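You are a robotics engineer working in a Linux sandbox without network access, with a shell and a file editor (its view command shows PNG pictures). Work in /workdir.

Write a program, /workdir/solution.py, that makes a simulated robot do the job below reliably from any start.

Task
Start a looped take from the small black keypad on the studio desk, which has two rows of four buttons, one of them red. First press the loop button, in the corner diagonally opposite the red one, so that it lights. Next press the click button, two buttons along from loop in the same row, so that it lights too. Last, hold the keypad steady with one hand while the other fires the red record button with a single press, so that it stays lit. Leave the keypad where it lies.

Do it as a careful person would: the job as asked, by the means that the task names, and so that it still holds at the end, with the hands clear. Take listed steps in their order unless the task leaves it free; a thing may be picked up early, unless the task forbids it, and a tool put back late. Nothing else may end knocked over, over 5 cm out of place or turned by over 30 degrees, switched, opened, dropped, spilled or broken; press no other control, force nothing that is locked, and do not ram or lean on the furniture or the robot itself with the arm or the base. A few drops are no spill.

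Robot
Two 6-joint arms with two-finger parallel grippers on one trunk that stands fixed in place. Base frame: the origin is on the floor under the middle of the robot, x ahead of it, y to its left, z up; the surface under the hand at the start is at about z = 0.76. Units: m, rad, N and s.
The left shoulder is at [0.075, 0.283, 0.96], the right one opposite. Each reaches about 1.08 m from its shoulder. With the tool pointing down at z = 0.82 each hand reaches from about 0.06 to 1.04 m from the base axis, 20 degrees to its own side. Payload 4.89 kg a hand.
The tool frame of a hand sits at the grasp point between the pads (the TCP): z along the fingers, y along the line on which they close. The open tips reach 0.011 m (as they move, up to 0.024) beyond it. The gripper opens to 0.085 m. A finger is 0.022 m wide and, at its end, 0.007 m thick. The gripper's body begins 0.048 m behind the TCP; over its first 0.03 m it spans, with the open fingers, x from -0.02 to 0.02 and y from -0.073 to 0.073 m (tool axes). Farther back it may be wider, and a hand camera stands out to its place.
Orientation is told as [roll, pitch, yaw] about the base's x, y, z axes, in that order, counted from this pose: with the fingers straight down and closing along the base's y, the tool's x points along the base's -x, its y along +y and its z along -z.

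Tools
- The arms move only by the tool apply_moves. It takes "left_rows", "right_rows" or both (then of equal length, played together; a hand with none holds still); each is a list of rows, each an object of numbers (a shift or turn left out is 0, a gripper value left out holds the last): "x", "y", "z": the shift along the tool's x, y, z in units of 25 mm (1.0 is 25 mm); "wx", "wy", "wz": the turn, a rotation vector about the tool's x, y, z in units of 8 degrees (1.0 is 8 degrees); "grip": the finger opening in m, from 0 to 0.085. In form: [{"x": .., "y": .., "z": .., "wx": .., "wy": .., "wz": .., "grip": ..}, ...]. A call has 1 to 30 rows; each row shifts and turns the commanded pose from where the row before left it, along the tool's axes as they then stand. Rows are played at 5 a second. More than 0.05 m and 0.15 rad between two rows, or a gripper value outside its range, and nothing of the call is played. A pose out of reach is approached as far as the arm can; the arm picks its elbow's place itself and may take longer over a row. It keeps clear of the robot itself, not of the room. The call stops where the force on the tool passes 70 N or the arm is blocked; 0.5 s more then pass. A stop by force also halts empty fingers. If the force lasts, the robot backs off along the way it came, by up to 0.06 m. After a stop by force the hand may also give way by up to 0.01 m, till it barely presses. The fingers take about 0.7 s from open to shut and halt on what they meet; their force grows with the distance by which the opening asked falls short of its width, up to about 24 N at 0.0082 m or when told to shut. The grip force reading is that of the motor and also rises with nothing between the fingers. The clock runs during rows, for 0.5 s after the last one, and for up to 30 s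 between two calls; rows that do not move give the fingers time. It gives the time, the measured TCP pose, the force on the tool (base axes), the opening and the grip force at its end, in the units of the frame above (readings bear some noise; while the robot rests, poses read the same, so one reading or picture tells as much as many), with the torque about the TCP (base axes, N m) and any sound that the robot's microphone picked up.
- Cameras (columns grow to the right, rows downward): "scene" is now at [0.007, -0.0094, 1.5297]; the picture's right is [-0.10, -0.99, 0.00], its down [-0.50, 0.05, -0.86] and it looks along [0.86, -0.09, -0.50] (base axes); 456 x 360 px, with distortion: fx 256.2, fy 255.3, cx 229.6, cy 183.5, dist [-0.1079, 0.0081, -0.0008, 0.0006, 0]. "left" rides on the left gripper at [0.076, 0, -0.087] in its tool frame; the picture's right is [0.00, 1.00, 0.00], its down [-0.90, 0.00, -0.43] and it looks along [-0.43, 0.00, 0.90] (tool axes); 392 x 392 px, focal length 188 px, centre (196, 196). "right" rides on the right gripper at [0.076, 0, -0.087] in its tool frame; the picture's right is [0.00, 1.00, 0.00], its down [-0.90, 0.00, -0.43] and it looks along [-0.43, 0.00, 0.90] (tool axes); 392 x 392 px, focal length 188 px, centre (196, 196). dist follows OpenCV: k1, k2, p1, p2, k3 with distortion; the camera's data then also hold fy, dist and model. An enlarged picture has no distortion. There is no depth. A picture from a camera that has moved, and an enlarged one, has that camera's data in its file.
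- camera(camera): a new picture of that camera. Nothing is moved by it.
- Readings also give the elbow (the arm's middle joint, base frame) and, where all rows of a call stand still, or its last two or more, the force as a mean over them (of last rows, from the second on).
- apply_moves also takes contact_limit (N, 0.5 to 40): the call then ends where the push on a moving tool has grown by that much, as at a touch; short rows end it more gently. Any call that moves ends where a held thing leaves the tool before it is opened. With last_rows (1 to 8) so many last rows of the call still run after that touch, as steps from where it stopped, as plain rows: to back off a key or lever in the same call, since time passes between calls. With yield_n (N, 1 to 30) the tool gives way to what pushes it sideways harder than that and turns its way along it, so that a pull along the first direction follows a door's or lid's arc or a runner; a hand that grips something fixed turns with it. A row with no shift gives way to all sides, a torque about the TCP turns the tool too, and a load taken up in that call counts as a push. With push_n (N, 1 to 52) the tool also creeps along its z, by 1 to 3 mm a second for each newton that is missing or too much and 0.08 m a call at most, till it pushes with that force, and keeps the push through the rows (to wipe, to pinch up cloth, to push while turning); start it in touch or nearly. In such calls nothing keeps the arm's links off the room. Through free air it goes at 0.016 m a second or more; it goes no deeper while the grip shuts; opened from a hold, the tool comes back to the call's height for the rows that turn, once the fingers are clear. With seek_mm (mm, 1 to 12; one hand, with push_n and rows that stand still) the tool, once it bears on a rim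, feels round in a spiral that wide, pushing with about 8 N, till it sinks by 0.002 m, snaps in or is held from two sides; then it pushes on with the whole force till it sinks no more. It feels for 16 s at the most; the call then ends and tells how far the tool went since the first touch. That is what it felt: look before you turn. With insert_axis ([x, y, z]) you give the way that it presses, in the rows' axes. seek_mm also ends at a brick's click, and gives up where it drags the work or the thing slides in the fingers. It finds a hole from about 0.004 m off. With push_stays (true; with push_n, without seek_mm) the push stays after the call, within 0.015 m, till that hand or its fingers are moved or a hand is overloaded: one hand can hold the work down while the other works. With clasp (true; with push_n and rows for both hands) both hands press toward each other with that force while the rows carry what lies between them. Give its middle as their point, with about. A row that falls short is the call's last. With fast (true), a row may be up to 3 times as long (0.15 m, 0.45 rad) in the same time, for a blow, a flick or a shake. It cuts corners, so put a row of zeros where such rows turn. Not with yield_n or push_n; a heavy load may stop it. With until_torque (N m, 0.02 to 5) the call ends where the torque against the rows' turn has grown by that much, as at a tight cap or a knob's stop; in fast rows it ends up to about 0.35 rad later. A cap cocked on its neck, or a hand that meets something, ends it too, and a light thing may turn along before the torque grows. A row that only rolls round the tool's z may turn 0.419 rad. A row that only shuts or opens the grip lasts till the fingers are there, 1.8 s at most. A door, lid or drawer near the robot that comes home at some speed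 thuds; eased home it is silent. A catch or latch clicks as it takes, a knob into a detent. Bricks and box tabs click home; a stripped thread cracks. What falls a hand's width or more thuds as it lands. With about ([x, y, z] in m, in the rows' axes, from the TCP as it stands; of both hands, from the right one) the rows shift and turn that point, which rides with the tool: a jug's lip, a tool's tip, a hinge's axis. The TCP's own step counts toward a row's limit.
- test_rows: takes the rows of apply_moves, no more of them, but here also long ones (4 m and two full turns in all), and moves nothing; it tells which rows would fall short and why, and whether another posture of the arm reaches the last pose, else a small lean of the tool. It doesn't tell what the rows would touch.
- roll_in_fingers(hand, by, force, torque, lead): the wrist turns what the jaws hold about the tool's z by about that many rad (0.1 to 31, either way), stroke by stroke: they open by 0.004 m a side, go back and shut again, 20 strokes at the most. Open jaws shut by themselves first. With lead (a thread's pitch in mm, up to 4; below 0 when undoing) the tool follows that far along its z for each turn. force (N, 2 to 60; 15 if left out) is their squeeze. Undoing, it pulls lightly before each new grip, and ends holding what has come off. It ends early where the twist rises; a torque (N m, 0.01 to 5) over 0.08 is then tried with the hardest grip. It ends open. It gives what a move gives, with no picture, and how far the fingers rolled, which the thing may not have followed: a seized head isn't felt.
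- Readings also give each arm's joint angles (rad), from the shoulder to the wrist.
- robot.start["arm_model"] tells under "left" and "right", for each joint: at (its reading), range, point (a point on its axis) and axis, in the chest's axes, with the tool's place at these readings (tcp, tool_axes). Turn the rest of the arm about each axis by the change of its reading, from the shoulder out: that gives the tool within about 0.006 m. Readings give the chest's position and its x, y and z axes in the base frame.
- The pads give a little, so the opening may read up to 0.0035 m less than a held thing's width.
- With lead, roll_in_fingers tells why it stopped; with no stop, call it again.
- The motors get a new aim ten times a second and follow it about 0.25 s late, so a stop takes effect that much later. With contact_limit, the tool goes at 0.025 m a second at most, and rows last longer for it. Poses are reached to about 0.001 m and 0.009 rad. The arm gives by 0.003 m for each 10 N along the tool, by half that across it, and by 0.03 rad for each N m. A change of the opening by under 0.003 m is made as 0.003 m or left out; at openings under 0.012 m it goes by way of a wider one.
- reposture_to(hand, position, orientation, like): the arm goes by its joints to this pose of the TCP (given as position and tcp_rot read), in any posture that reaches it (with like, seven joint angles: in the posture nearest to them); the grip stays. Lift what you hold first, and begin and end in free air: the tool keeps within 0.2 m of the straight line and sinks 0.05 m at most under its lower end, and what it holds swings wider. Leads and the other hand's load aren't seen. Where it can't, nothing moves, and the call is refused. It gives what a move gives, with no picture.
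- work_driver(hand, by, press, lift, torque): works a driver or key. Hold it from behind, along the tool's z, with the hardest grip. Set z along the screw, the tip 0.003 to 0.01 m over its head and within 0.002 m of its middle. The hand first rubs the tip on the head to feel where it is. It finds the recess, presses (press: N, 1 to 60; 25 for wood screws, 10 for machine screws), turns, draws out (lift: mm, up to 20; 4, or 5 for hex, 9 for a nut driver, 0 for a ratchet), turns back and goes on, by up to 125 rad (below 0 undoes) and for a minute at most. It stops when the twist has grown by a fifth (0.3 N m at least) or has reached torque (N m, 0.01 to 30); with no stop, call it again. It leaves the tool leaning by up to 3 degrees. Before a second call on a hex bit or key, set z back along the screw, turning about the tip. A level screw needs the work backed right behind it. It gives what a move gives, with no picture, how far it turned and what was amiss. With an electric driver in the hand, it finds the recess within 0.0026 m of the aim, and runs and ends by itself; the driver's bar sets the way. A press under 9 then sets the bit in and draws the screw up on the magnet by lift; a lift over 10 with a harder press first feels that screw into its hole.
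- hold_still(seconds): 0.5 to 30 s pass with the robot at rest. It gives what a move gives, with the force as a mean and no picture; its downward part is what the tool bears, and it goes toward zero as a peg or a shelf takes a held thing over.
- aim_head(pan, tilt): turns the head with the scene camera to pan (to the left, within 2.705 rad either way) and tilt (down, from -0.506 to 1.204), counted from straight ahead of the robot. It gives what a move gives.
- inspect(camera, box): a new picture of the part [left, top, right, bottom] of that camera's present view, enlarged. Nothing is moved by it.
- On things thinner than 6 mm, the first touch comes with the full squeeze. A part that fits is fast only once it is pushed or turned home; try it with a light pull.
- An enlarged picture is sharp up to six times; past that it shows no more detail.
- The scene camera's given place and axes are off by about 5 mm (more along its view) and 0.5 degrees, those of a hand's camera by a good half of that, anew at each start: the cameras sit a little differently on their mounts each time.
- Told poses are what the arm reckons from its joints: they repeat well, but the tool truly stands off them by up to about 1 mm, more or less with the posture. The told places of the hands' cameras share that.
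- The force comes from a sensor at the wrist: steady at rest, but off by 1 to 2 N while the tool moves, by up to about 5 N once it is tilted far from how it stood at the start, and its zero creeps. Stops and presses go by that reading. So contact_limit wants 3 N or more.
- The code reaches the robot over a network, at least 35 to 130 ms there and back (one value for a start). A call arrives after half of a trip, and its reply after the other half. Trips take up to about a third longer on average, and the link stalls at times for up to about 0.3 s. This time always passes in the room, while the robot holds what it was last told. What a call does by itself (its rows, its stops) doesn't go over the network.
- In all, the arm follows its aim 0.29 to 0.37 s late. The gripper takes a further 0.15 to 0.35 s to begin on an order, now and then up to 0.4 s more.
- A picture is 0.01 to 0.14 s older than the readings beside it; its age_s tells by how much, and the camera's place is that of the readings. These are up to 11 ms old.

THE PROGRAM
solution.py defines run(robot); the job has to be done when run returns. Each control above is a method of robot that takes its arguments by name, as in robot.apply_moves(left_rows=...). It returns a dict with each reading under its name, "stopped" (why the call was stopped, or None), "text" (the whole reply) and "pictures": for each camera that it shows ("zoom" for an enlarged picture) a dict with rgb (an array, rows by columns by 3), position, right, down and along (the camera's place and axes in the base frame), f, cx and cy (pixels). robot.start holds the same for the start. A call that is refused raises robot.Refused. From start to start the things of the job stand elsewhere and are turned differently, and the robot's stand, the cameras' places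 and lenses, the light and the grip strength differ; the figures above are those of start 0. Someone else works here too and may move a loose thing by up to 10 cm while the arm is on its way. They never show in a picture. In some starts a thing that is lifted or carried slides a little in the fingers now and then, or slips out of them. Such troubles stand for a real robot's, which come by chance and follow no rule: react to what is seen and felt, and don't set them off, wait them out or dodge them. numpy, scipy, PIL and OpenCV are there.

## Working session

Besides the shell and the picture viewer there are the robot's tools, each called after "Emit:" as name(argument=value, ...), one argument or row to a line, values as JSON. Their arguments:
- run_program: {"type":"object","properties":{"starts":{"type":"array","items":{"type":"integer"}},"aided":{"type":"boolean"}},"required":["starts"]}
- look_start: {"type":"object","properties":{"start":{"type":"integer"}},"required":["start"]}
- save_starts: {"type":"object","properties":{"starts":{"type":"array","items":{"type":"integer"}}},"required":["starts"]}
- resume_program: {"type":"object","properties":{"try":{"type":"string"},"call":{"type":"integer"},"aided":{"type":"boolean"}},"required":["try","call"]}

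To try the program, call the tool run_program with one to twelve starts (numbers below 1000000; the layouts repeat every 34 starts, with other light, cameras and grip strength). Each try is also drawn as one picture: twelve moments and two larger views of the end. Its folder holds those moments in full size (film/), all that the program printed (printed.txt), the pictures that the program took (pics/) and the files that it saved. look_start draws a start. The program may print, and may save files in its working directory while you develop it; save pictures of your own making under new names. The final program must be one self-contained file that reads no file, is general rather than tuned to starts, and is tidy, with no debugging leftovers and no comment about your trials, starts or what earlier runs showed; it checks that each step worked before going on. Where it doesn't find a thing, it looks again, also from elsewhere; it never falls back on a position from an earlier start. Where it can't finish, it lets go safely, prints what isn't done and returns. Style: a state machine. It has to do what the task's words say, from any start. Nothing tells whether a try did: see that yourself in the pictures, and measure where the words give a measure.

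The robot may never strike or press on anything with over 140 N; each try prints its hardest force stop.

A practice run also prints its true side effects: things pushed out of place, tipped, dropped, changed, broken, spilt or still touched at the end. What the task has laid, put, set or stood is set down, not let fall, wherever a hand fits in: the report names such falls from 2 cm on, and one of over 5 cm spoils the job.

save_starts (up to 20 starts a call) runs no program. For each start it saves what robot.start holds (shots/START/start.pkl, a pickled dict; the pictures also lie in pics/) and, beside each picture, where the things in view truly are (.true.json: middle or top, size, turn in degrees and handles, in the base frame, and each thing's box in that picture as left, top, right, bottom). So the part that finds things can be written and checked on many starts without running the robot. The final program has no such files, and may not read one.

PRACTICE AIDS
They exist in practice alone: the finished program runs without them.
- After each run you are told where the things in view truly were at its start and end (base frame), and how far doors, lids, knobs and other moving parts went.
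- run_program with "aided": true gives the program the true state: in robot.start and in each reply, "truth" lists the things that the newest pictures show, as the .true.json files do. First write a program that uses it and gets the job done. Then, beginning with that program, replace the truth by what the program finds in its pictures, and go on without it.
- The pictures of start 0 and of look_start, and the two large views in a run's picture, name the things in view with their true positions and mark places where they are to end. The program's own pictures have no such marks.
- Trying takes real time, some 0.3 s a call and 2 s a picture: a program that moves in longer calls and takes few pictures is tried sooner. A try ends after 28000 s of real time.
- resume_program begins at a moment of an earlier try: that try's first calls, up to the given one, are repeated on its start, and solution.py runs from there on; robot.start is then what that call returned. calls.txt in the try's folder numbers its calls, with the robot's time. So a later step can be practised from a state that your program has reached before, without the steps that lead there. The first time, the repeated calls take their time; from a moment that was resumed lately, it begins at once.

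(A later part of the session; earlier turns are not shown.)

Emit:
run_program(
  starts=[0],
  aided=true,
)

```text
start 0: the program ran to its end; ended at 4 s after 9 calls; force stops 0; side effects: none; picture: runs/003_start0/film.png
truly, at the start (base frame, m): transport keypad middle [0.928, 0.036, 0.774], turned -17.0 degrees; keyboard arrow right key middle [0.763, 0.365, 0.77], slid to -0.0 (shut 0.0, open 0.002); keyboard arrow down key middle [0.763, 0.389, 0.77], slid to -0.0 (shut 0.0, open 0.002); keyboard arrow left key middle [0.764, 0.413, 0.77], slid to -0.0 (shut 0.0, open 0.002); keyboard number pad 0 key middle [0.786, 0.34, 0.77], slid to -0.0 (shut 0.0, open 0.002); keyboard number pad point key middle [0.785, 0.316, 0.77], slid to -0.0 (shut 0.0, open 0.002); keyboard arrow up key middle [0.787, 0.388, 0.77], slid to -0.0 (shut 0.0, open 0.002); keyboard number pad plus key middle [0.785, 0.292, 0.77], slid to -0.0 (shut 0.0, open 0.002); undo key middle [0.764, 0.461, 0.77], slid to -0.0 (shut 0.0, open 0.002); keyboard number pad 1 key middle [0.809, 0.34, 0.77], slid to -0.0 (shut 0.0, open 0.002); keyboard number pad 2 key middle [0.809, 0.316, 0.77], slid to -0.0 (shut 0.0, open 0.002); keyboard number pad 3 key middle [0.808, 0.292, 0.77], slid to -0.0 (shut 0.0, open 0.002); keyboard star key middle [0.788, 0.46, 0.77], slid to -0.0 (shut 0.0, open 0.002); save key middle [0.811, 0.412, 0.77], slid to -0.0 (shut 0.0, open 0.002); keyboard number pad 4 key middle [0.832, 0.339, 0.77], slid to -0.0 (shut 0.0, open 0.002); keyboard number pad 5 key middle [0.832, 0.315, 0.77], slid to -0.0 (shut 0.0, open 0.002)
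truly, at the end (base frame, m): transport loop button middle [0.886, 0.031, 0.781], slid to -0.0 (shut 0.0, open 0.003); transport click button middle [0.935, 0.016, 0.781], slid to -0.0 (shut 0.0, open 0.003); transport keypad middle [0.928, 0.036, 0.774], turned -17.0 degrees; transport record button middle [0.971, 0.042, 0.787], slid to -0.0 (shut 0.0, open 0.003); keyboard arrow right key middle [0.763, 0.365, 0.77], slid to -0.0 (shut 0.0, open 0.002); keyboard arrow down key middle [0.763, 0.389, 0.77], slid to -0.0 (shut 0.0, open 0.002); keyboard arrow left key middle [0.764, 0.413, 0.77], slid to -0.0 (shut 0.0, open 0.002); keyboard number pad 0 key middle [0.786, 0.34, 0.77], slid to -0.0 (shut 0.0, open 0.002); keyboard number pad point key middle [0.785, 0.316, 0.77], slid to -0.0 (shut 0.0, open 0.002); keyboard arrow up key middle [0.787, 0.388, 0.77], slid to -0.0 (shut 0.0, open 0.002); keyboard number pad plus key middle [0.785, 0.292, 0.77], slid to -0.0 (shut 0.0, open 0.002); undo key middle [0.764, 0.461, 0.77], slid to -0.0 (shut 0.0, open 0.002); keyboard number pad 1 key middle [0.809, 0.34, 0.77], slid to -0.0 (shut 0.0, open 0.002); keyboard number pad 2 key middle [0.809, 0.316, 0.77], slid to -0.0 (shut 0.0, open 0.002); keyboard number pad 3 key middle [0.808, 0.292, 0.77], slid to -0.0 (shut 0.0, open 0.002); keyboard star key middle [0.788, 0.46, 0.77], slid to -0.0 (shut 0.0, open 0.002)
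truly, parts that move: keyboard arrow right key slides from 0 (shut) to 2 (open) mm: -0 at the start, -0 to -0 on the way, -0 at the end; keyboard arrow down key slides from 0 (shut) to 2 (open) mm: -0 at the start, -0 to -0 on the way, -0 at the end; keyboard arrow left key slides from 0 (shut) to 2 (open) mm: -0 at the start, -0 to -0 on the way, -0 at the end; keyboard number pad 0 key slides from 0 (shut) to 2 (open) mm: -0 at the start, -0 to -0 on the way, -0 at the end; keyboard number pad point key slides from 0 (shut) to 2 (open) mm: -0 at the start, -0 to -0 on the way, -0 at the end; keyboard arrow up key slides from 0 (shut) to 2 (open) mm: -0 at the start, -0 to -0 on the way, -0 at the end; keyboard number pad plus key slides from 0 (shut) to 2 (open) mm: -0 at the start, -0 to -0 on the way, -0 at the end; undo key slides from 0 (shut) to 2 (open) mm: -0 at the start, -0 to -0 on the way, -0 at the end
now': -0.0, 'shut_open': [0.0, 0.002]}, {'name': 'keyboard number pad point key', 'centre': [0.785, 0.316, 0.77], 'handles': [[0.785, 0.316, 0.771]], 'moves': 'slides', 'axis': [0.0, 0.0, -1.0], 'now': -0.0, 'shut_open': [0.0, 0.002]}, {'name': 'keyboard arrow up key', 'centre': [0.787, 0.388, 0.77], 'handles': [[0.787, 0.388, 0.771]], 'moves': 'slides', 'axis': [0.0, 0.0, -1.0], 'now': -0.0, 'shut_open': [0.0, 0.002]}, {'name': 'keyboard number pad plus key', 'centre': [0.785, 0.292, 0.77], 'handles': [[0.785, 0.292, 0.771]], 'moves': 'slides', 'axis': [0.0, 0.0, -1.0], 'now': -0.0, 'shut_open': [0.0, 0.002]}, {'name': 'undo key', 'centre': [0.764, 0.461, 0.77], 'handles': [[0.764, 0.461, 0.771]], 'moves': 'slides', 'axis': [0.0, 0.0, -1.0], 'now': -0.0, 'shut_open': [0.0, 0.002]}, {'name': 'keyboard number pad 1 key', 'centre': [0.809, 0.34, 0.77], 'handles':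 [[0.809, 0.34, 0.771]], 'moves': 'slides', 'axis': [0.0, 0.0, -1.0], 'now': -0.0, 'shut_open': [0.0, 0.002]}, {'name': 'keyboard number pad 2 key', 'centre': [0.809, 0.316, 0.77], 'handles': [[0.809, 0.316, 0.771]], 'moves': 'slides', 'axis': [0.0, 0.0, -1.0], 'now': -0.0, 'shut_open': [0.0, 0.002]}, {'name': 'keyboard number pad 3 key', 'centre': [0.808, 0.292, 0.77], 'handles': [[0.808, 0.292, 0.771]], 'moves': 'slides', 'axis': [0.0, 0.0, -1.0], 'now': -0.0, 'shut_open': [0.0, 0.002]}, {'name': 'keyboard star key', 'centre': [0.788, 0.46, 0.77], 'handles': [[0.788, 0.46, 0.771]], 'moves': 'slides', 'axis': [0.0, 0.0, -1.0], 'now': -0.0, 'shut_open': [0.0, 0.002]}], 'pictures': {}}
time: 4.2
left_position: [0.5981, 0.3437, 1.0701]
left_tcp_rot: [0.0, 0.0, 0.0]
left_force: [0.1, 0.0, 0.2]
left_mean force: [0.03, -0.01, 0.0]
left_ft_torque: [0.0, 0.02, -0.01]
left_gripper_width: 0.0
left_finger_force: 18.9
left_joint angles: [-0.108, 0.098, 0.0, 1.655, 1.752, 1.571, -0.108]
left_elbow: [0.1019, 0.4178, 1.3831]
right_position: [0.5506, -0.2435, 1.0433]
right_tcp_rot: [0.0, 0.0, 0.0]
right_force: [0.1, 0.0, 0.0]
right_mean force: [0.0, -0.05, 0.03]
right_ft_torque: [0.0, 0.01, 0.0]
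right_gripper_width: 0.0
right_finger_force: 19.3
right_joint angles: [0.086, 0.058, 0.0, 1.768, 1.826, 1.571, 0.086]
right_elbow: [0.084, -0.4111, 1.384]
left joints allow a turn about the tool's z of: [2.793, -3.142]
right joints allow a turn about the tool's z of: [2.967, -3.142]
chest position: [0.0, -0.0, 0.96]
chest axes: [[1.0, 0.0, 0.0], [0.0, 1.0, 0.0], [0.0, 0.0, 1.0]]
head pan, tilt: [0.051, 0.698] dict_keys([])
```

```bash
cd /workdir; ls -R runs/003_start0 | head -50; cut -c1-700 runs/003_start0/printed.txt | head -150; cat runs/003_start0/calls.txt
```

```text
runs/003_start0:
calls.txt
film
film.png
log.pkl
pics
printed.txt
solution.py

runs/003_start0/film:
00_0s.png
01_0s.png
02_0s.png
03_1s.png
04_1s.png
05_1s.png
06_1s.png
07_1s.png
08_1s.png
09_4s.png
10_4s.png
11_4s.png

runs/003_start0/pics:
000_left.json
000_left.png
000_right.json
000_right.png
000_scene.json
000_scene.png
002_scene.json
002_scene.png
003_zoom.json
003_zoom.png
004_zoom.json
004_zoom.png
005_zoom.json
005_zoom.png
006_zoom.json
006_zoom.png
<class 'list'> {'name': 'transport keypad', 'centre': [0.928, 0.036, 0.774], 'size': [0.116, 0.09, 0.029], 'yaw': -17.0, 'tilt': 0, 'foot_top_z': [0.76, 0.789]}
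time: 1.2
left_position: [0.5981, 0.3437, 1.0702]
left_tcp_rot: [0.0, 0.0, 0.0]
left_force: [0.2, 0.1, -0.1]
left_ft_torque: [-0.02, 0.02, 0.0]
left_gripper_width: 0.0851
left_finger_force: 0.1
left_joint angles: [-0.108, 0.096, 0.0, 1.655, 1.752, 1.571, -0.108]
left_elbow: [0.1019, 0.4178, 1.3831]
right_position: [0.5506, -0.2435, 1.0433]
right_tcp_rot: [0.0, 0.0, 0.0]
right_force: [-0.1, 0.0, -0.1]
right_ft_torque: [0.01, -0.01, 0.0]
right_gripper_width: 0.0851
right_finger_force: 0.1
right_joint angles: [0.086, 0.058, 0.0, 1.768, 1.826, 1.571, 0.086]
right_elbow: [0.084, -0.4111, 1.384]
chest position: [0.0, -0.0, 0.96]
chest axes: [[1.0, 0.0, 0.0], [0.0, 1.0, 0.0], [0.0, 0.0, 1.0]]
head pan, tilt: [0.051, 0.698]
dict_keys(['stopped', 'text', 'time', 'left_position', 'left_tcp_rot', 'left_force', 'left_ft_torque', 'left_gripper_width', 'left_finger_force', 'left_joint angles', 'left_elbow', 'right_position', 'right_tcp_rot', 'right_force', 'right_ft_torque', 'right_gripper_width', 'right_finger_force', 'right_joint angles', 'right_elbow', 'chest position', 'chest axes', 'head pan, tilt', 'truth', 'pictures']) dict_keys([])
taken
2.94 times; it has an f, cx and cy of its own
{'position': array([0.0016, 0.0045, 1.514 ]), 'right': array([ 0.0512, -0.9987,  0.    ]), 'down': array([-0.6421, -0.0329, -0.7659]), 'along': array([ 0.7649,  0.0392, -0.6429]), 'f': 752.9, 'cx': 217.8, 'cy': 199.3, 'age_s': 0.028, 'rgb': (360, 456, 3)}
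5.94 times; it has an f, cx and cy of its own
{'position': array([0.0016, 0.0045, 1.514 ]), 'right': array([ 0.0512, -0.9987,  0.    ]), 'down': array([-0.6421, -0.0329, -0.7659]), 'along': array([ 0.7649,  0.0392, -0.6429]), 'f': 1521.9, 'cx': 207.4, 'cy': 218.7, 'age_s': 0.045, 'rgb': (360, 456, 3)}
11.39 times; it has an f, cx and cy of its own
{'position': array([0.0016, 0.0045, 1.514 ]), 'right': array([ 0.0512, -0.9987,  0.    ]), 'down': array([-0.6421, -0.0329, -0.7659]), 'along': array([ 0.7649,  0.0392, -0.643 ]), 'f': 2918.4, 'cx': 189.1, 'cy': 260.1, 'age_s': 0.028, 'rgb': (360, 456, 3)}
{'position': array([0.0016, 0.0045, 1.514 ]), 'right': array([ 0.0512, -0.9987,  0.    ]), 'down': array([-0.6421, -0.0329, -0.7659]), 'along': array([ 0.7649,  0.0392, -0.643 ]), 'f': 1527.0, 'cx': 207.6, 'cy': 218.8, 'age_s': 0.045, 'rgb': (360, 456, 3)}
{'stopped': None, 'text': 'every row is in reach', 'every row is in reach': '', 'truth': [{'name': 'transport loop button', 'centre': [0.886, 0.031, 0.781], 'handles': [[0.886, 0.031, 0.783]], 'moves': 'slides', 'axis': [0.05, 0.17, -0.98], 'now': -0.0, 'shut_open': [0.0, 0.003]}, {'name': 'transport click button', 'centre': [0.935, 0.016, 0.781], 'handles': [[0.935, 0.015, 0.783]], 'moves': 'slides', 'axis': [0.05, 0.17, -0.98], 'now': -0.0, 'shut_open': [0.0, 0.003]}, {'name': 'transport keypad', 'centre': [0.928, 0.036, 0.774], 'size': [0.116, 0.09, 0.029], 'yaw': -17.0, 'tilt': 0, 'foot_top_z': [0.76, 0.789]}, {'name': 'transport record button', 'centre': [0.971, 0.042, 0.787], 'handles'
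{'stopped': None, 'text': 'left hand would fall short: row 1 (row 1: joint 3 at its end (1 is at the shoulder); short by 0.461 m and 0.0 rad; no clear posture reaches the last pose from here)', 'left hand would fall short': 'row 1 (row 1: joint 3 at its end (1 is at the shoulder); short by 0.461 m and 0.0 rad; no clear posture reaches the last pose from here)', 'truth': [{'name': 'transport loop button', 'centre': [0.886, 0.031, 0.781], 'handles': [[0.886, 0.031, 0.783]], 'moves': 'slides', 'axis': [0.05, 0.17, -0.98], 'now': -0.0, 'shut_open': [0.0, 0.003]}, {'name': 'transport click button', 'centre': [0.935, 0.016, 0.781], 'handles': [[0.935, 0.015, 0.783]], 'moves': 'slides', 'axis': [0.
time: 4.2
left_position: [0.5981, 0.3437, 1.0701]
left_tcp_rot: [0.0, 0.0, 0.0]
left_force: [0.1, 0.0, 0.2]
left_mean force: [0.03, -0.01, 0.0]
left_ft_torque: [0.0, 0.02, -0.01]
left_gripper_width: 0.0
left_finger_force: 18.9
left_joint angles: [-0.108, 0.098, 0.0, 1.655, 1.752, 1.571, -0.108]
left_elbow: [0.1019, 0.4178, 1.3831]
right_position: [0.5506, -0.2435, 1.0433]
right_tcp_rot: [0.0, 0.0, 0.0]
right_force: [0.1, 0.0, 0.0]
right_mean force: [0.0, -0.05, 0.03]
right_ft_torque: [0.0, 0.01, 0.0]
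right_gripper_width: 0.0
right_finger_force: 19.3
right_joint angles: [0.086, 0.058, 0.0, 1.768, 1.826, 1.571, 0.086]
right_elbow: [0.084, -0.4111, 1.384]
left joints allow a turn about the tool's z of: [2.793, -3.142]
right joints allow a turn about the tool's z of: [2.967, -3.142]
chest position: [0.0, -0.0, 0.96]
chest axes: [[1.0, 0.0, 0.0], [0.0, 1.0, 0.0], [0.0, 0.0, 1.0]]
head pan, tilt: [0.051, 0.698] dict_keys([])
1 1.2 s aim_head
2 1.2 s camera
3 1.3 s inspect
4 1.3 s inspect
5 1.4 s inspect
6 1.4 s inspect
7 1.5 s test_rows
8 1.5 s test_rows
9 4.2 s apply_moves
```

```bash
cd /workdir; cat > show.py <<'E'
import sys,cv2,numpy as np
def br(im,g=0.5):
    return (255*(im/255.0)**g).astype(np.uint8)
def montage(ims,cols,out,g=0.5,scale=1):
    h=max(i.shape[0] for i in ims); w=max(i.shape[1] for i in ims)
    ims=[np.pad(i,((0,h-i.shape[0]),(0,w-i.shape[1]),(0,0))) for i in ims]
    while len(ims)%cols: ims.append(ims[0]*0)
    m=np.vstack([np.hstack(ims[r:r+cols]) for r in range(0,len(ims),cols)])
    m=br(m,g)
    if scale!=1: m=cv2.resize(m,None,fx=scale,fy=scale,interpolation=cv2.INTER_AREA if scale<1 else cv2.INTER_CUBIC)
    cv2.imwrite(out,m)
if __name__=='__main__':
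    out=sys.argv[1]; cols=int(sys.argv[2]); g=float(sys.argv[3]); sc=float(sys.argv[4])
    montage([cv2.imread(f) for f in sys.argv[5:]],cols,out,g,sc)
E
python3 show.py /tmp/a.png 2 0.5 1.3 runs/003_start0/pics/00[2345]_*.png
```

```text
(no output)
```

View /tmp/a.png

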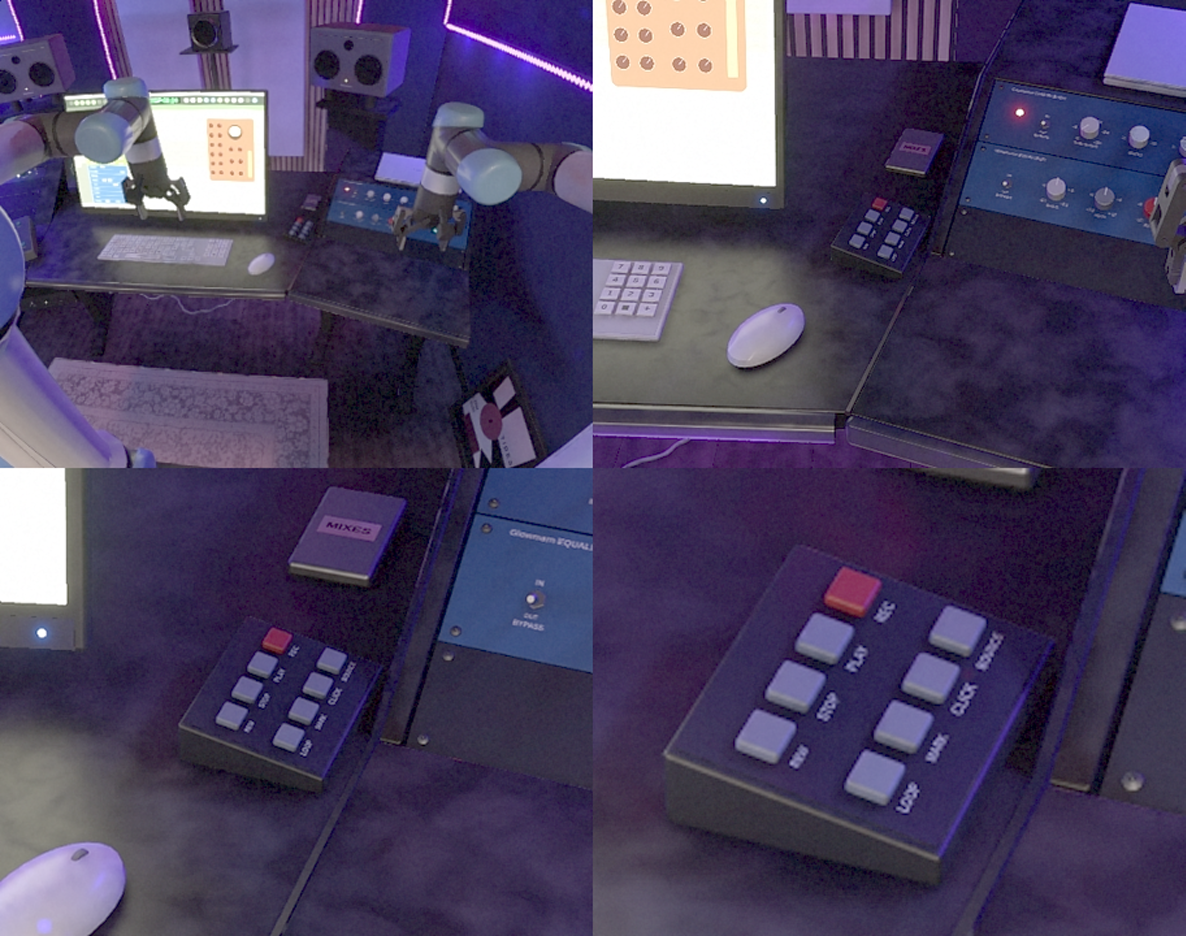

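View /workdir/runs/003_start0/film.png

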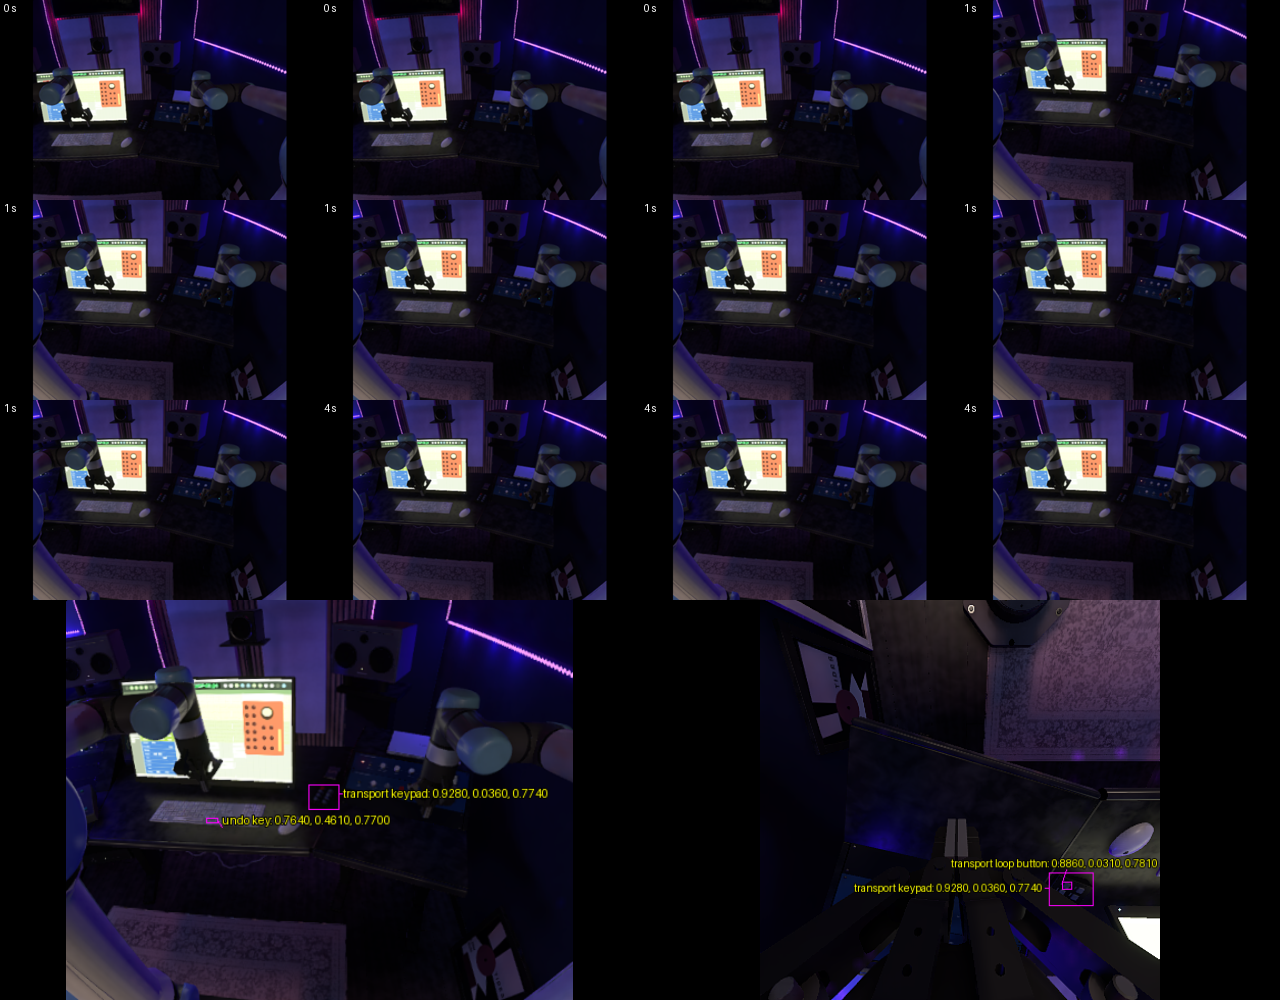

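```bash
cd /workdir; cat > tab.py <<'E'
import pickle,json,glob,os
import numpy as np
ids=sorted(int(d) for d in os.listdir('shots'))
T={}
for i in ids:
    d={}
    for c in ('scene','left','right'):
        for th in json.load(open(f'shots/{i}/pics/000_{c}.true.json'))['things']: d[th['name']]=th
    T[i]=d
ref={}
ref.update({k:v for k,v in T[0].items() if k!='transport keypad'})
loc={}
for i in ids:
    d=T[i]
    off=[np.array(d[k]['centre'])-ref[k]['centre'] for k in d if k in ref]
    kp=d['transport keypad']
    o=np.mean(off,0) if off else None
    m=d.get('computer mouse')
    eq=[(k,d[k]['centre']) for k in d if 'air knob' in k]
    print(i,None if o is None else (np.round(o,3),np.round(np.std(off,0),4)),kp['centre'][:2],kp['yaw'],None if o is None else np.round((kp['centre']-o)[:2],3), m and (m['centre'],m['yaw']),eq)
    a=np.radians(kp['yaw']);R=np.array([[np.cos(a),-np.sin(a),0],[np.sin(a),np.cos(a),0],[0,0,1]])
    for k in d:
        if k.startswith('transport') and 'button' in k:
            loc.setdefault(k,[]).append(np.r_[R.T@(np.array(d[k]['handles'][0])-[*kp['centre'][:2],0.76]),R.T@(np.array(d[k]['centre'])-[*kp['centre'][:2],0.76]),R.T@d[k]['axis']])
for k,v in loc.items(): print(k,len(v),np.round(np.mean(v,0),4),np.round(np.std(v,0),4))
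print(sorted(set(k for d in T.values() for k in d)))
E
python3 tab.py
```

```text
0 (array([0., 0., 0.]), array([0., 0., 0.])) [0.928, 0.036] -17.0 [0.928 0.036] None []
1 (array([0., 0., 0.]), array([0., 0., 0.])) [0.977, 0.039] 176.0 [0.977 0.039] None []
2 (array([-0.  , -0.05,  0.  ]), array([0.0003, 0.0003, 0.    ])) [0.966, -0.018] -100.0 [0.966 0.032] None []
3 (array([0., 0., 0.]), array([0., 0., 0.])) [0.897, 0.143] -87.0 [0.897 0.143] None []
4 (array([0., 0., 0.]), array([0., 0., 0.])) [0.922, 0.039] 18.0 [0.922 0.039] ([0.755, 0.155, 0.773], -125.0) []
5 (array([0., 0., 0.]), array([0., 0., 0.])) [0.909, 0.076] 6.0 [0.909 0.076] ([0.755, 0.155, 0.773], -125.0) [('equaliser air knob', [0.914, -0.338, 0.821])]
6 (array([0.05, 0.05, 0.  ]), array([0., 0., 0.])) [0.985, 0.085] -165.0 [0.935 0.035] ([0.805, 0.205, 0.773], -125.0) []
7 (array([ 0.05, -0.05,  0.  ]), array([0., 0., 0.])) [0.977, -0.004] 36.0 [0.927 0.046] None []
8 (array([0., 0., 0.]), array([0., 0., 0.])) [0.926, 0.056] -22.0 [0.926 0.056] ([0.755, 0.155, 0.773], -125.0) []
9 (array([ 0.05, -0.05,  0.  ]), array([0., 0., 0.])) [0.959, 0.014] -104.0 [0.909 0.064] ([0.805, 0.105, 0.773], -125.0) []
10 (array([0.05, 0.05, 0.  ]), array([0., 0., 0.])) [0.992, 0.105] -115.0 [0.942 0.055] ([0.805, 0.205, 0.773], -125.0) []
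11 (array([ 0.  , -0.05,  0.  ]), array([0., 0., 0.])) [0.954, -0.003] -165.0 [0.954 0.047] ([0.755, 0.105, 0.773], -125.0) [('equaliser air knob', [0.914, -0.388, 0.821])]
12 (array([ 0.  , -0.05,  0.  ]), array([0., 0., 0.])) [0.891, 0.017] -101.0 [0.891 0.067] None []
13 (array([0.05, 0.05, 0.  ]), array([0., 0., 0.])) [0.94, 0.201] -94.0 [0.89  0.151] None []
14 (array([0., 0., 0.]), array([0., 0., 0.])) [0.969, 0.039] 14.0 [0.969 0.039] ([0.755, 0.155, 0.773], -125.0) [('equaliser air knob', [0.914, -0.338, 0.821])]
15 (array([ 0.  , -0.05,  0.  ]), array([0., 0., 0.])) [0.957, -0.008] 82.0 [0.957 0.042] ([0.755, 0.105, 0.773], -125.0) []
16 (array([0., 0., 0.]), array([0., 0., 0.])) [0.935, 0.048] -126.0 [0.935 0.048] ([0.755, 0.155, 0.773], -125.0) []
17 (array([0., 0., 0.]), array([0., 0., 0.])) [0.888, 0.119] -98.0 [0.888 0.119] None []
18 (array([0., 0., 0.]), array([0., 0., 0.])) [0.904, 0.047] 25.0 [0.904 0.047] ([0.755, 0.155, 0.773], -125.0) []
19 (array([0., 0., 0.]), array([0., 0., 0.])) [0.975, 0.039] -79.0 [0.975 0.039] ([0.755, 0.155, 0.773], -125.0) []
20 (array([ 0.05, -0.05,  0.  ]), array([0., 0., 0.])) [0.994, 0.012] -110.0 [0.944 0.062] None [('equaliser air knob', [0.964, -0.388, 0.821])]
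21 (array([0., 0., 0.]), array([0., 0., 0.])) [0.88, 0.102] -88.0 [0.88  0.102] None [('equaliser air knob', [0.914, -0.338, 0.821])]
22 (array([ 0.  , -0.05,  0.  ]), array([0., 0., 0.])) [0.938, 0.003] 32.0 [0.938 0.053] ([0.755, 0.105, 0.773], -125.0) [('equaliser air knob', [0.914, -0.388, 0.821])]
23 (array([0., 0., 0.]), array([0., 0., 0.])) [0.887, 0.067] -99.0 [0.887 0.067] ([0.755, 0.155, 0.773], -125.0) []
24 (array([0.05, 0.05, 0.  ]), array([0., 0., 0.])) [0.964, 0.114] -141.0 [0.914 0.064] None []
25 (array([0., 0., 0.]), array([0., 0., 0.])) [0.986, 0.027] -99.0 [0.986 0.027] None []
26 (array([0., 0., 0.]), array([0., 0., 0.])) [0.934, 0.047] -74.0 [0.934 0.047] None []
27 (array([0., 0., 0.]), array([0., 0., 0.])) [0.905, 0.075] -5.0 [0.905 0.075] ([0.755, 0.155, 0.773], -125.0) []
28 (array([0., 0., 0.]), array([0., 0., 0.])) [0.92, 0.05] -77.0 [0.92 0.05] None []
29 (array([ 0.  , -0.05,  0.  ]), array([0., 0., 0.])) [0.932, 0.011] -137.0 [0.932 0.061] None []
30 (array([0., 0., 0.]), array([0., 0., 0.])) [0.997, 0.075] -93.0 [0.997 0.075] ([0.755, 0.155, 0.773], -125.0) []
31 (array([0., 0., 0.]), array([0., 0., 0.])) [0.953, 0.03] 179.0 [0.953 0.03 ] ([0.755, 0.155, 0.773], -125.0) []
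32 (array([0.05, 0.05, 0.  ]), array([0., 0., 0.])) [0.93, 0.194] -96.0 [0.88  0.144] None []
33 (array([0., 0., 0.]), array([0., 0., 0.])) [0.935, 0.043] -115.0 [0.935 0.043] None []
34 (array([0., 0., 0.]), array([0., 0., 0.])) [0.928, 0.036] -17.0 [0.928 0.036] ([0.755, 0.155, 0.773], -125.0) [('equaliser air knob', [0.914, -0.338, 0.821])]
35 (array([0., 0., 0.]), array([0., 0., 0.])) [0.977, 0.039] 176.0 [0.977 0.039] ([0.755, 0.155, 0.773], -125.0) [('equaliser air knob', [0.914, -0.338, 0.821])]
36 (array([ 0.  , -0.05,  0.  ]), array([0., 0., 0.])) [0.966, -0.018] -100.0 [0.966 0.032] ([0.755, 0.105, 0.773], -125.0) [('equaliser air knob', [0.914, -0.388, 0.821])]
37 (array([0., 0., 0.]), array([0., 0., 0.])) [0.897, 0.143] -87.0 [0.897 0.143] None [('equaliser air knob', [0.914, -0.338, 0.821])]
68 (array([0., 0., 0.]), array([0., 0., 0.])) [0.928, 0.036] -17.0 [0.928 0.036] None []
102 (array([0., 0., 0.]), array([0., 0., 0.])) [0.928, 0.036] -17.0 [0.928 0.036] ([0.755, 0.155, 0.773], -125.0) []
transport record button 16 [ 0.0391  0.0179  0.029   0.0391  0.0183  0.027  -0.0015  0.1726 -0.98  ] [0.0003 0.0004 0.     0.0003 0.0004 0.     0.0021 0.0022 0.    ]
transport loop button 22 [-3.890e-02 -1.760e-02  2.300e-02 -3.880e-02 -1.720e-02  2.100e-02
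 -3.000e-04  1.733e-01 -9.800e-01] [0.0002 0.0004 0.     0.0003 0.0004 0.     0.003  0.0024 0.    ]
transport click button 18 [ 1.32e-02 -1.76e-02  2.30e-02  1.32e-02 -1.72e-02  2.10e-02 -6.00e-04
  1.73e-01 -9.80e-01] [0.0003 0.0004 0.     0.0003 0.0002 0.     0.0025 0.0024 0.    ]
transport bounce button 1 [ 0.0394 -0.0174  0.023   0.0394 -0.0174  0.021  -0.0041  0.1702 -0.98  ] [0. 0. 0. 0. 0. 0. 0. 0. 0.]
['compressor attack dial', 'compressor makeup knob', 'compressor ratio dial', 'compressor threshold knob', 'computer mouse', 'equaliser air knob', 'equaliser bass knob', 'equaliser bite knob', 'equaliser body knob', 'keyboard arrow down key', 'keyboard arrow left key', 'keyboard arrow right key', 'keyboard arrow up key', 'keyboard hash key', 'keyboard number pad 0 key', 'keyboard number pad 1 key', 'keyboard number pad 2 key', 'keyboard number pad 3 key', 'keyboard number pad 4 key', 'keyboard number pad 5 key', 'keyboard number pad 6 key', 'keyboard number pad 8 key', 'keyboard number pad 9 key', 'keyboard number pad plus key', 'keyboard number pad point key', 'keyboard point key', 'keyboard question mark key', 'keyboard star key', 'save key', 'space bar', 'transport bounce button', 'transport click button', 'transport keypad', 'transport loop button', 'transport record button', 'undo key']
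```

```bash
cd /workdir; cat > xlib.py <<'E'
import numpy as np, pickle
from scipy.spatial.transform import Rotation as Rot
R0=np.diag([-1.,1,-1])
def pose(r,h): return np.array(r[h+'_position']), Rot.from_euler('xyz',r[h+'_tcp_rot']).as_matrix()@R0
def tool(az,tilt,roll):
    return Rot.from_euler('ZYZ',[az,-tilt,0]).as_matrix()@R0@Rot.from_rotvec([0,0,roll]).as_matrix()
def line(p0,Ra,p1,Rb,step=0.035,turn=0.13,n=None,grip=None):
    w=Rot.from_matrix(Ra.T@Rb).as_rotvec()
    if n is None: n=int(max(1,np.ceil(np.linalg.norm(p1-p0)/step),np.ceil(np.linalg.norm(w)/turn)))
    rows=[];R=Ra
    for i in range(n):
        d=R.T@(p1-p0)/n/0.025; t=np.degrees(w/n)/8
        row=dict(zip(('x','y','z','wx','wy','wz'),map(float,np.r_[d,t])))
        if grip is not None: row['grip']=grip
        rows.append(row); R=R@Rot.from_rotvec(w/n).as_matrix()
    return rows
class X:
    def __init__(s,robot): s.robot=robot; s.r=robot.start; s.log=[]
    def call(s,n,**k):
        r=getattr(s.robot,n)(**k); s.log.append((n,k,r))
        if 'left_position' in r: s.r=r
        return r
    def go(s,h,p,R,grip=None,**k):
        rows=line(*pose(s.r,h),np.array(p),R,grip=grip,**k)
        for i in range(0,len(rows),30):
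            r=s.call('apply_moves',**{h+'_rows':rows[i:i+30]})
        q,Q=pose(r,h)
        print('go',h,r['stopped'],np.round(q-p,4),round(Rot.from_matrix(Q.T@R).magnitude(),4),r[h+'_joint angles'],r[h+'_force'],r['time'])
        return r
    def pic(s,c): return s.call('camera',camera=c)['pictures'][c]
    def zoom(s,c,p,pt,w):
        d=np.array(pt)-p['position']; u=p['cx']+p['f']*d@p['right']/(d@p['along']); v=p['cy']+p['f']*d@p['down']/(d@p['along'])
        H,W=p['rgb'].shape[:2]; h=w*H/W
        u=np.clip(u,w,W-w); v=np.clip(v,h,H-h)
        return s.call('inspect',camera=c,box=[int(u-w),int(v-h),int(u+w),int(v+h)])['pictures']['zoom']
    def save(s): pickle.dump(s.log,open('log.pkl','wb'))
E
cat xlib.py > solution.py; cat >> solution.py <<'E'
def run(robot):
    x=X(robot)
    kp=[t for t in robot.start['truth'] if t['name']=='transport keypad'][0]; c=np.array(kp['centre'])
    x.call('aim_head',pan=0.05,tilt=0.65)
    p=x.pic('scene')
    x.go('left',[0.6,0.3,1.0],tool(0,0,np.pi/2),grip=0.0)
    x.go('right',[0.6,-0.25,1.0],tool(0,0,0),grip=0.0)
    x.zoom('scene',p,[0.6,0.3,1.08],50)
    x.zoom('scene',p,[0.6,-0.25,1.08],50)
    x.pic('left'); x.pic('right')
    x.go('left',[0.7,0.15,1.0],tool(-0.3,0.7,2.7),grip=0.085)
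    x.pic('left'); x.zoom('scene',p,[0.62,0.17,1.08],60)
    x.go('left',[0.8,0.12,0.95],tool(-0.4,0.7,2.7))
    q=x.pic('left'); x.zoom('left',q,c,60)
    x.go('right',[0.7,-0.15,1.0],tool(0.4,0.8,-2.7),grip=0.085)
    q=x.pic('right')
    x.go('left',c+[-0.04,0.02,0.09],tool(-0.4,0.7,2.7))
    q=x.pic('left'); x.zoom('left',q,c,80)
    x.go('left',c+[-0.04,0.02,0.09],tool(-0.4,0.7,2.7),grip=0.0,n=5)
    q=x.pic('left'); x.pic('scene'); x.pic('right')
    x.save()
E
```

```text
(no output)
```

Emit:
run_program(
  starts=[0],
  aided=true,
)

```text
start 0: the program ran to its end; ended at 21 s after 23 calls; force stops 0; side effects: none; picture: runs/004_start0/film.png
truly, at the start (base frame, m): transport keypad middle [0.928, 0.036, 0.774], turned -17.0 degrees; keyboard arrow right key middle [0.763, 0.365, 0.77], slid to -0.0 (shut 0.0, open 0.002); keyboard arrow down key middle [0.763, 0.389, 0.77], slid to -0.0 (shut 0.0, open 0.002); keyboard arrow left key middle [0.764, 0.413, 0.77], slid to -0.0 (shut 0.0, open 0.002); keyboard number pad 0 key middle [0.786, 0.34, 0.77], slid to -0.0 (shut 0.0, open 0.002); keyboard number pad point key middle [0.785, 0.316, 0.77], slid to -0.0 (shut 0.0, open 0.002); keyboard arrow up key middle [0.787, 0.388, 0.77], slid to -0.0 (shut 0.0, open 0.002); keyboard number pad plus key middle [0.785, 0.292, 0.77], slid to -0.0 (shut 0.0, open 0.002); undo key middle [0.764, 0.461, 0.77], slid to -0.0 (shut 0.0, open 0.002); keyboard number pad 1 key middle [0.809, 0.34, 0.77], slid to -0.0 (shut 0.0, open 0.002); keyboard number pad 2 key middle [0.809, 0.316, 0.77], slid to -0.0 (shut 0.0, open 0.002); keyboard number pad 3 key middle [0.808, 0.292, 0.77], slid to -0.0 (shut 0.0, open 0.002); keyboard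 star key middle [0.788, 0.46, 0.77], slid to -0.0 (shut 0.0, open 0.002); save key middle [0.811, 0.412, 0.77], slid to -0.0 (shut 0.0, open 0.002); keyboard number pad 4 key middle [0.832, 0.339, 0.77], slid to -0.0 (shut 0.0, open 0.002); keyboard number pad 5 key middle [0.832, 0.315, 0.77], slid to -0.0 (shut 0.0, open 0.002)
truly, at the end (base frame, m): transport loop button middle [0.886, 0.031, 0.781], slid to -0.0 (shut 0.0, open 0.003); transport click button middle [0.935, 0.016, 0.781], slid to -0.0 (shut 0.0, open 0.003); transport keypad middle [0.928, 0.036, 0.774], turned -17.0 degrees; transport record button middle [0.971, 0.042, 0.787], slid to -0.0 (shut 0.0, open 0.003); transport rewind button middle [0.896, 0.065, 0.787], slid to -0.0 (shut 0.0, open 0.003); transport stop button middle [0.921, 0.057, 0.787], slid to -0.0 (shut 0.0, open 0.003); transport mark button middle [0.91, 0.023, 0.781], slid to -0.0 (shut 0.0, open 0.003); transport play button middle [0.946, 0.049, 0.787], slid to -0.0 (shut 0.0, open 0.003); transport bounce button middle [0.96, 0.008, 0.781], slid to -0.0 (shut 0.0, open 0.003); computer mouse middle [0.755, 0.155, 0.773], turned -125.0 degrees; equaliser bypass switch middle [0.976, -0.112, 0.82], turned to -0.0 degrees (shut 0.0, open 50.0); equaliser bass knob middle [0.965, -0.171, 0.821], turned to 135.0 degrees (shut 0.0, open 270.0); pocket drive middle [1.12, 0.0, 0.766], turned -105.0 degrees; keyboard number pad 6 key middle [0.831, 0.291, 0.77], slid to -0.0 (shut 0.0, open 0.002); compressor bypass switch middle [1.043, -0.159, 0.864], turned to -0.0 degrees (shut 0.0, open 50.0); keyboard number pad 3 key middle [0.808, 0.292, 0.77], slid to -0.0 (shut 0.0, open 0.002)
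truly, parts that move: keyboard arrow right key slides from 0 (shut) to 2 (open) mm: -0 at the start, -0 to -0 on the way, -0 at the end; keyboard arrow down key slides from 0 (shut) to 2 (open) mm: -0 at the start, -0 to -0 on the way, -0 at the end; keyboard arrow left key slides from 0 (shut) to 2 (open) mm: -0 at the start, -0 to -0 on the way, -0 at the end; keyboard number pad 0 key slides from 0 (shut) to 2 (open) mm: -0 at the start, -0 to -0 on the way, -0 at the end; keyboard number pad point key slides from 0 (shut) to 2 (open) mm: -0 at the start, -0 to -0 on the way, -0 at the end; keyboard arrow up key slides from 0 (shut) to 2 (open) mm: -0 at the start, -0 to -0 on the way, -0 at the end; keyboard number pad plus key slides from 0 (shut) to 2 (open) mm: -0 at the start, -0 to -0 on the way, -0 at the end; undo key slides from 0 (shut) to 2 (open) mm: -0 at the start, -0 to -0 on the way, -0 at the end
go left None [ 0.      0.     -0.0002] 0.0057 [-0.026, 0.166, 0.0, 1.761, 1.922, 1.569, -1.595] [0.0, 0.2, 0.4] 4.5
go right None [ 0.0005  0.     -0.0001] 0.002 [0.066, 0.195, 0.0, 1.726, 1.922, 1.571, 0.066] [-0.1, -0.5, 0.8] 6.3
go left None [-0.0004 -0.0005  0.0005] 0.0082 [0.176, 0.328, 0.0, 1.908, 2.934, 1.489, -2.801] [0.2, -1.1, 0.1] 9.9
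go left None [-0.0007  0.0001 -0.0011] 0.005 [0.173, 0.6, 0.0, 1.627, 2.911, 1.429, -2.876] [0.4, -1.2, 0.2] 11.5
go right None [0.     0.0007 0.0003] 0.004 [0.14, 0.34, 0.0, 1.965, 3.091, 1.384, -2.88] [2.0, -1.2, -1.2] 17.1
go left None [ 0.     -0.0002  0.0007] 0.0064 [0.236, 0.93, 0.0, 1.26, 2.88, 1.463, -2.822] [0.3, -0.9, 0.2] 18.7
go left None [ 0.0001  0.0002 -0.0007] 0.0058 [0.236, 0.932, 0.0, 1.262, 2.885, 1.463, -2.822] [0.3, -1.3, 0.3] 20.5
```

```bash
cd /workdir; ls runs/004_start0/pics/*.png; python3 show.py /tmp/a.png 4 0.5 1 $(ls runs/004_start0/pics/*.png | tail -n +5)
```

```text
runs/004_start0/pics/000_left.png
runs/004_start0/pics/000_right.png
runs/004_start0/pics/000_scene.png
runs/004_start0/pics/002_scene.png
runs/004_start0/pics/006_zoom.png
runs/004_start0/pics/007_zoom.png
runs/004_start0/pics/008_left.png
runs/004_start0/pics/009_right.png
runs/004_start0/pics/011_left.png
runs/004_start0/pics/012_zoom.png
runs/004_start0/pics/015_left.png
runs/004_start0/pics/016_zoom.png
runs/004_start0/pics/019_right.png
runs/004_start0/pics/021_left.png
runs/004_start0/pics/022_zoom.png
runs/004_start0/pics/024_left.png
runs/004_start0/pics/025_scene.png
runs/004_start0/pics/026_right.png
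```

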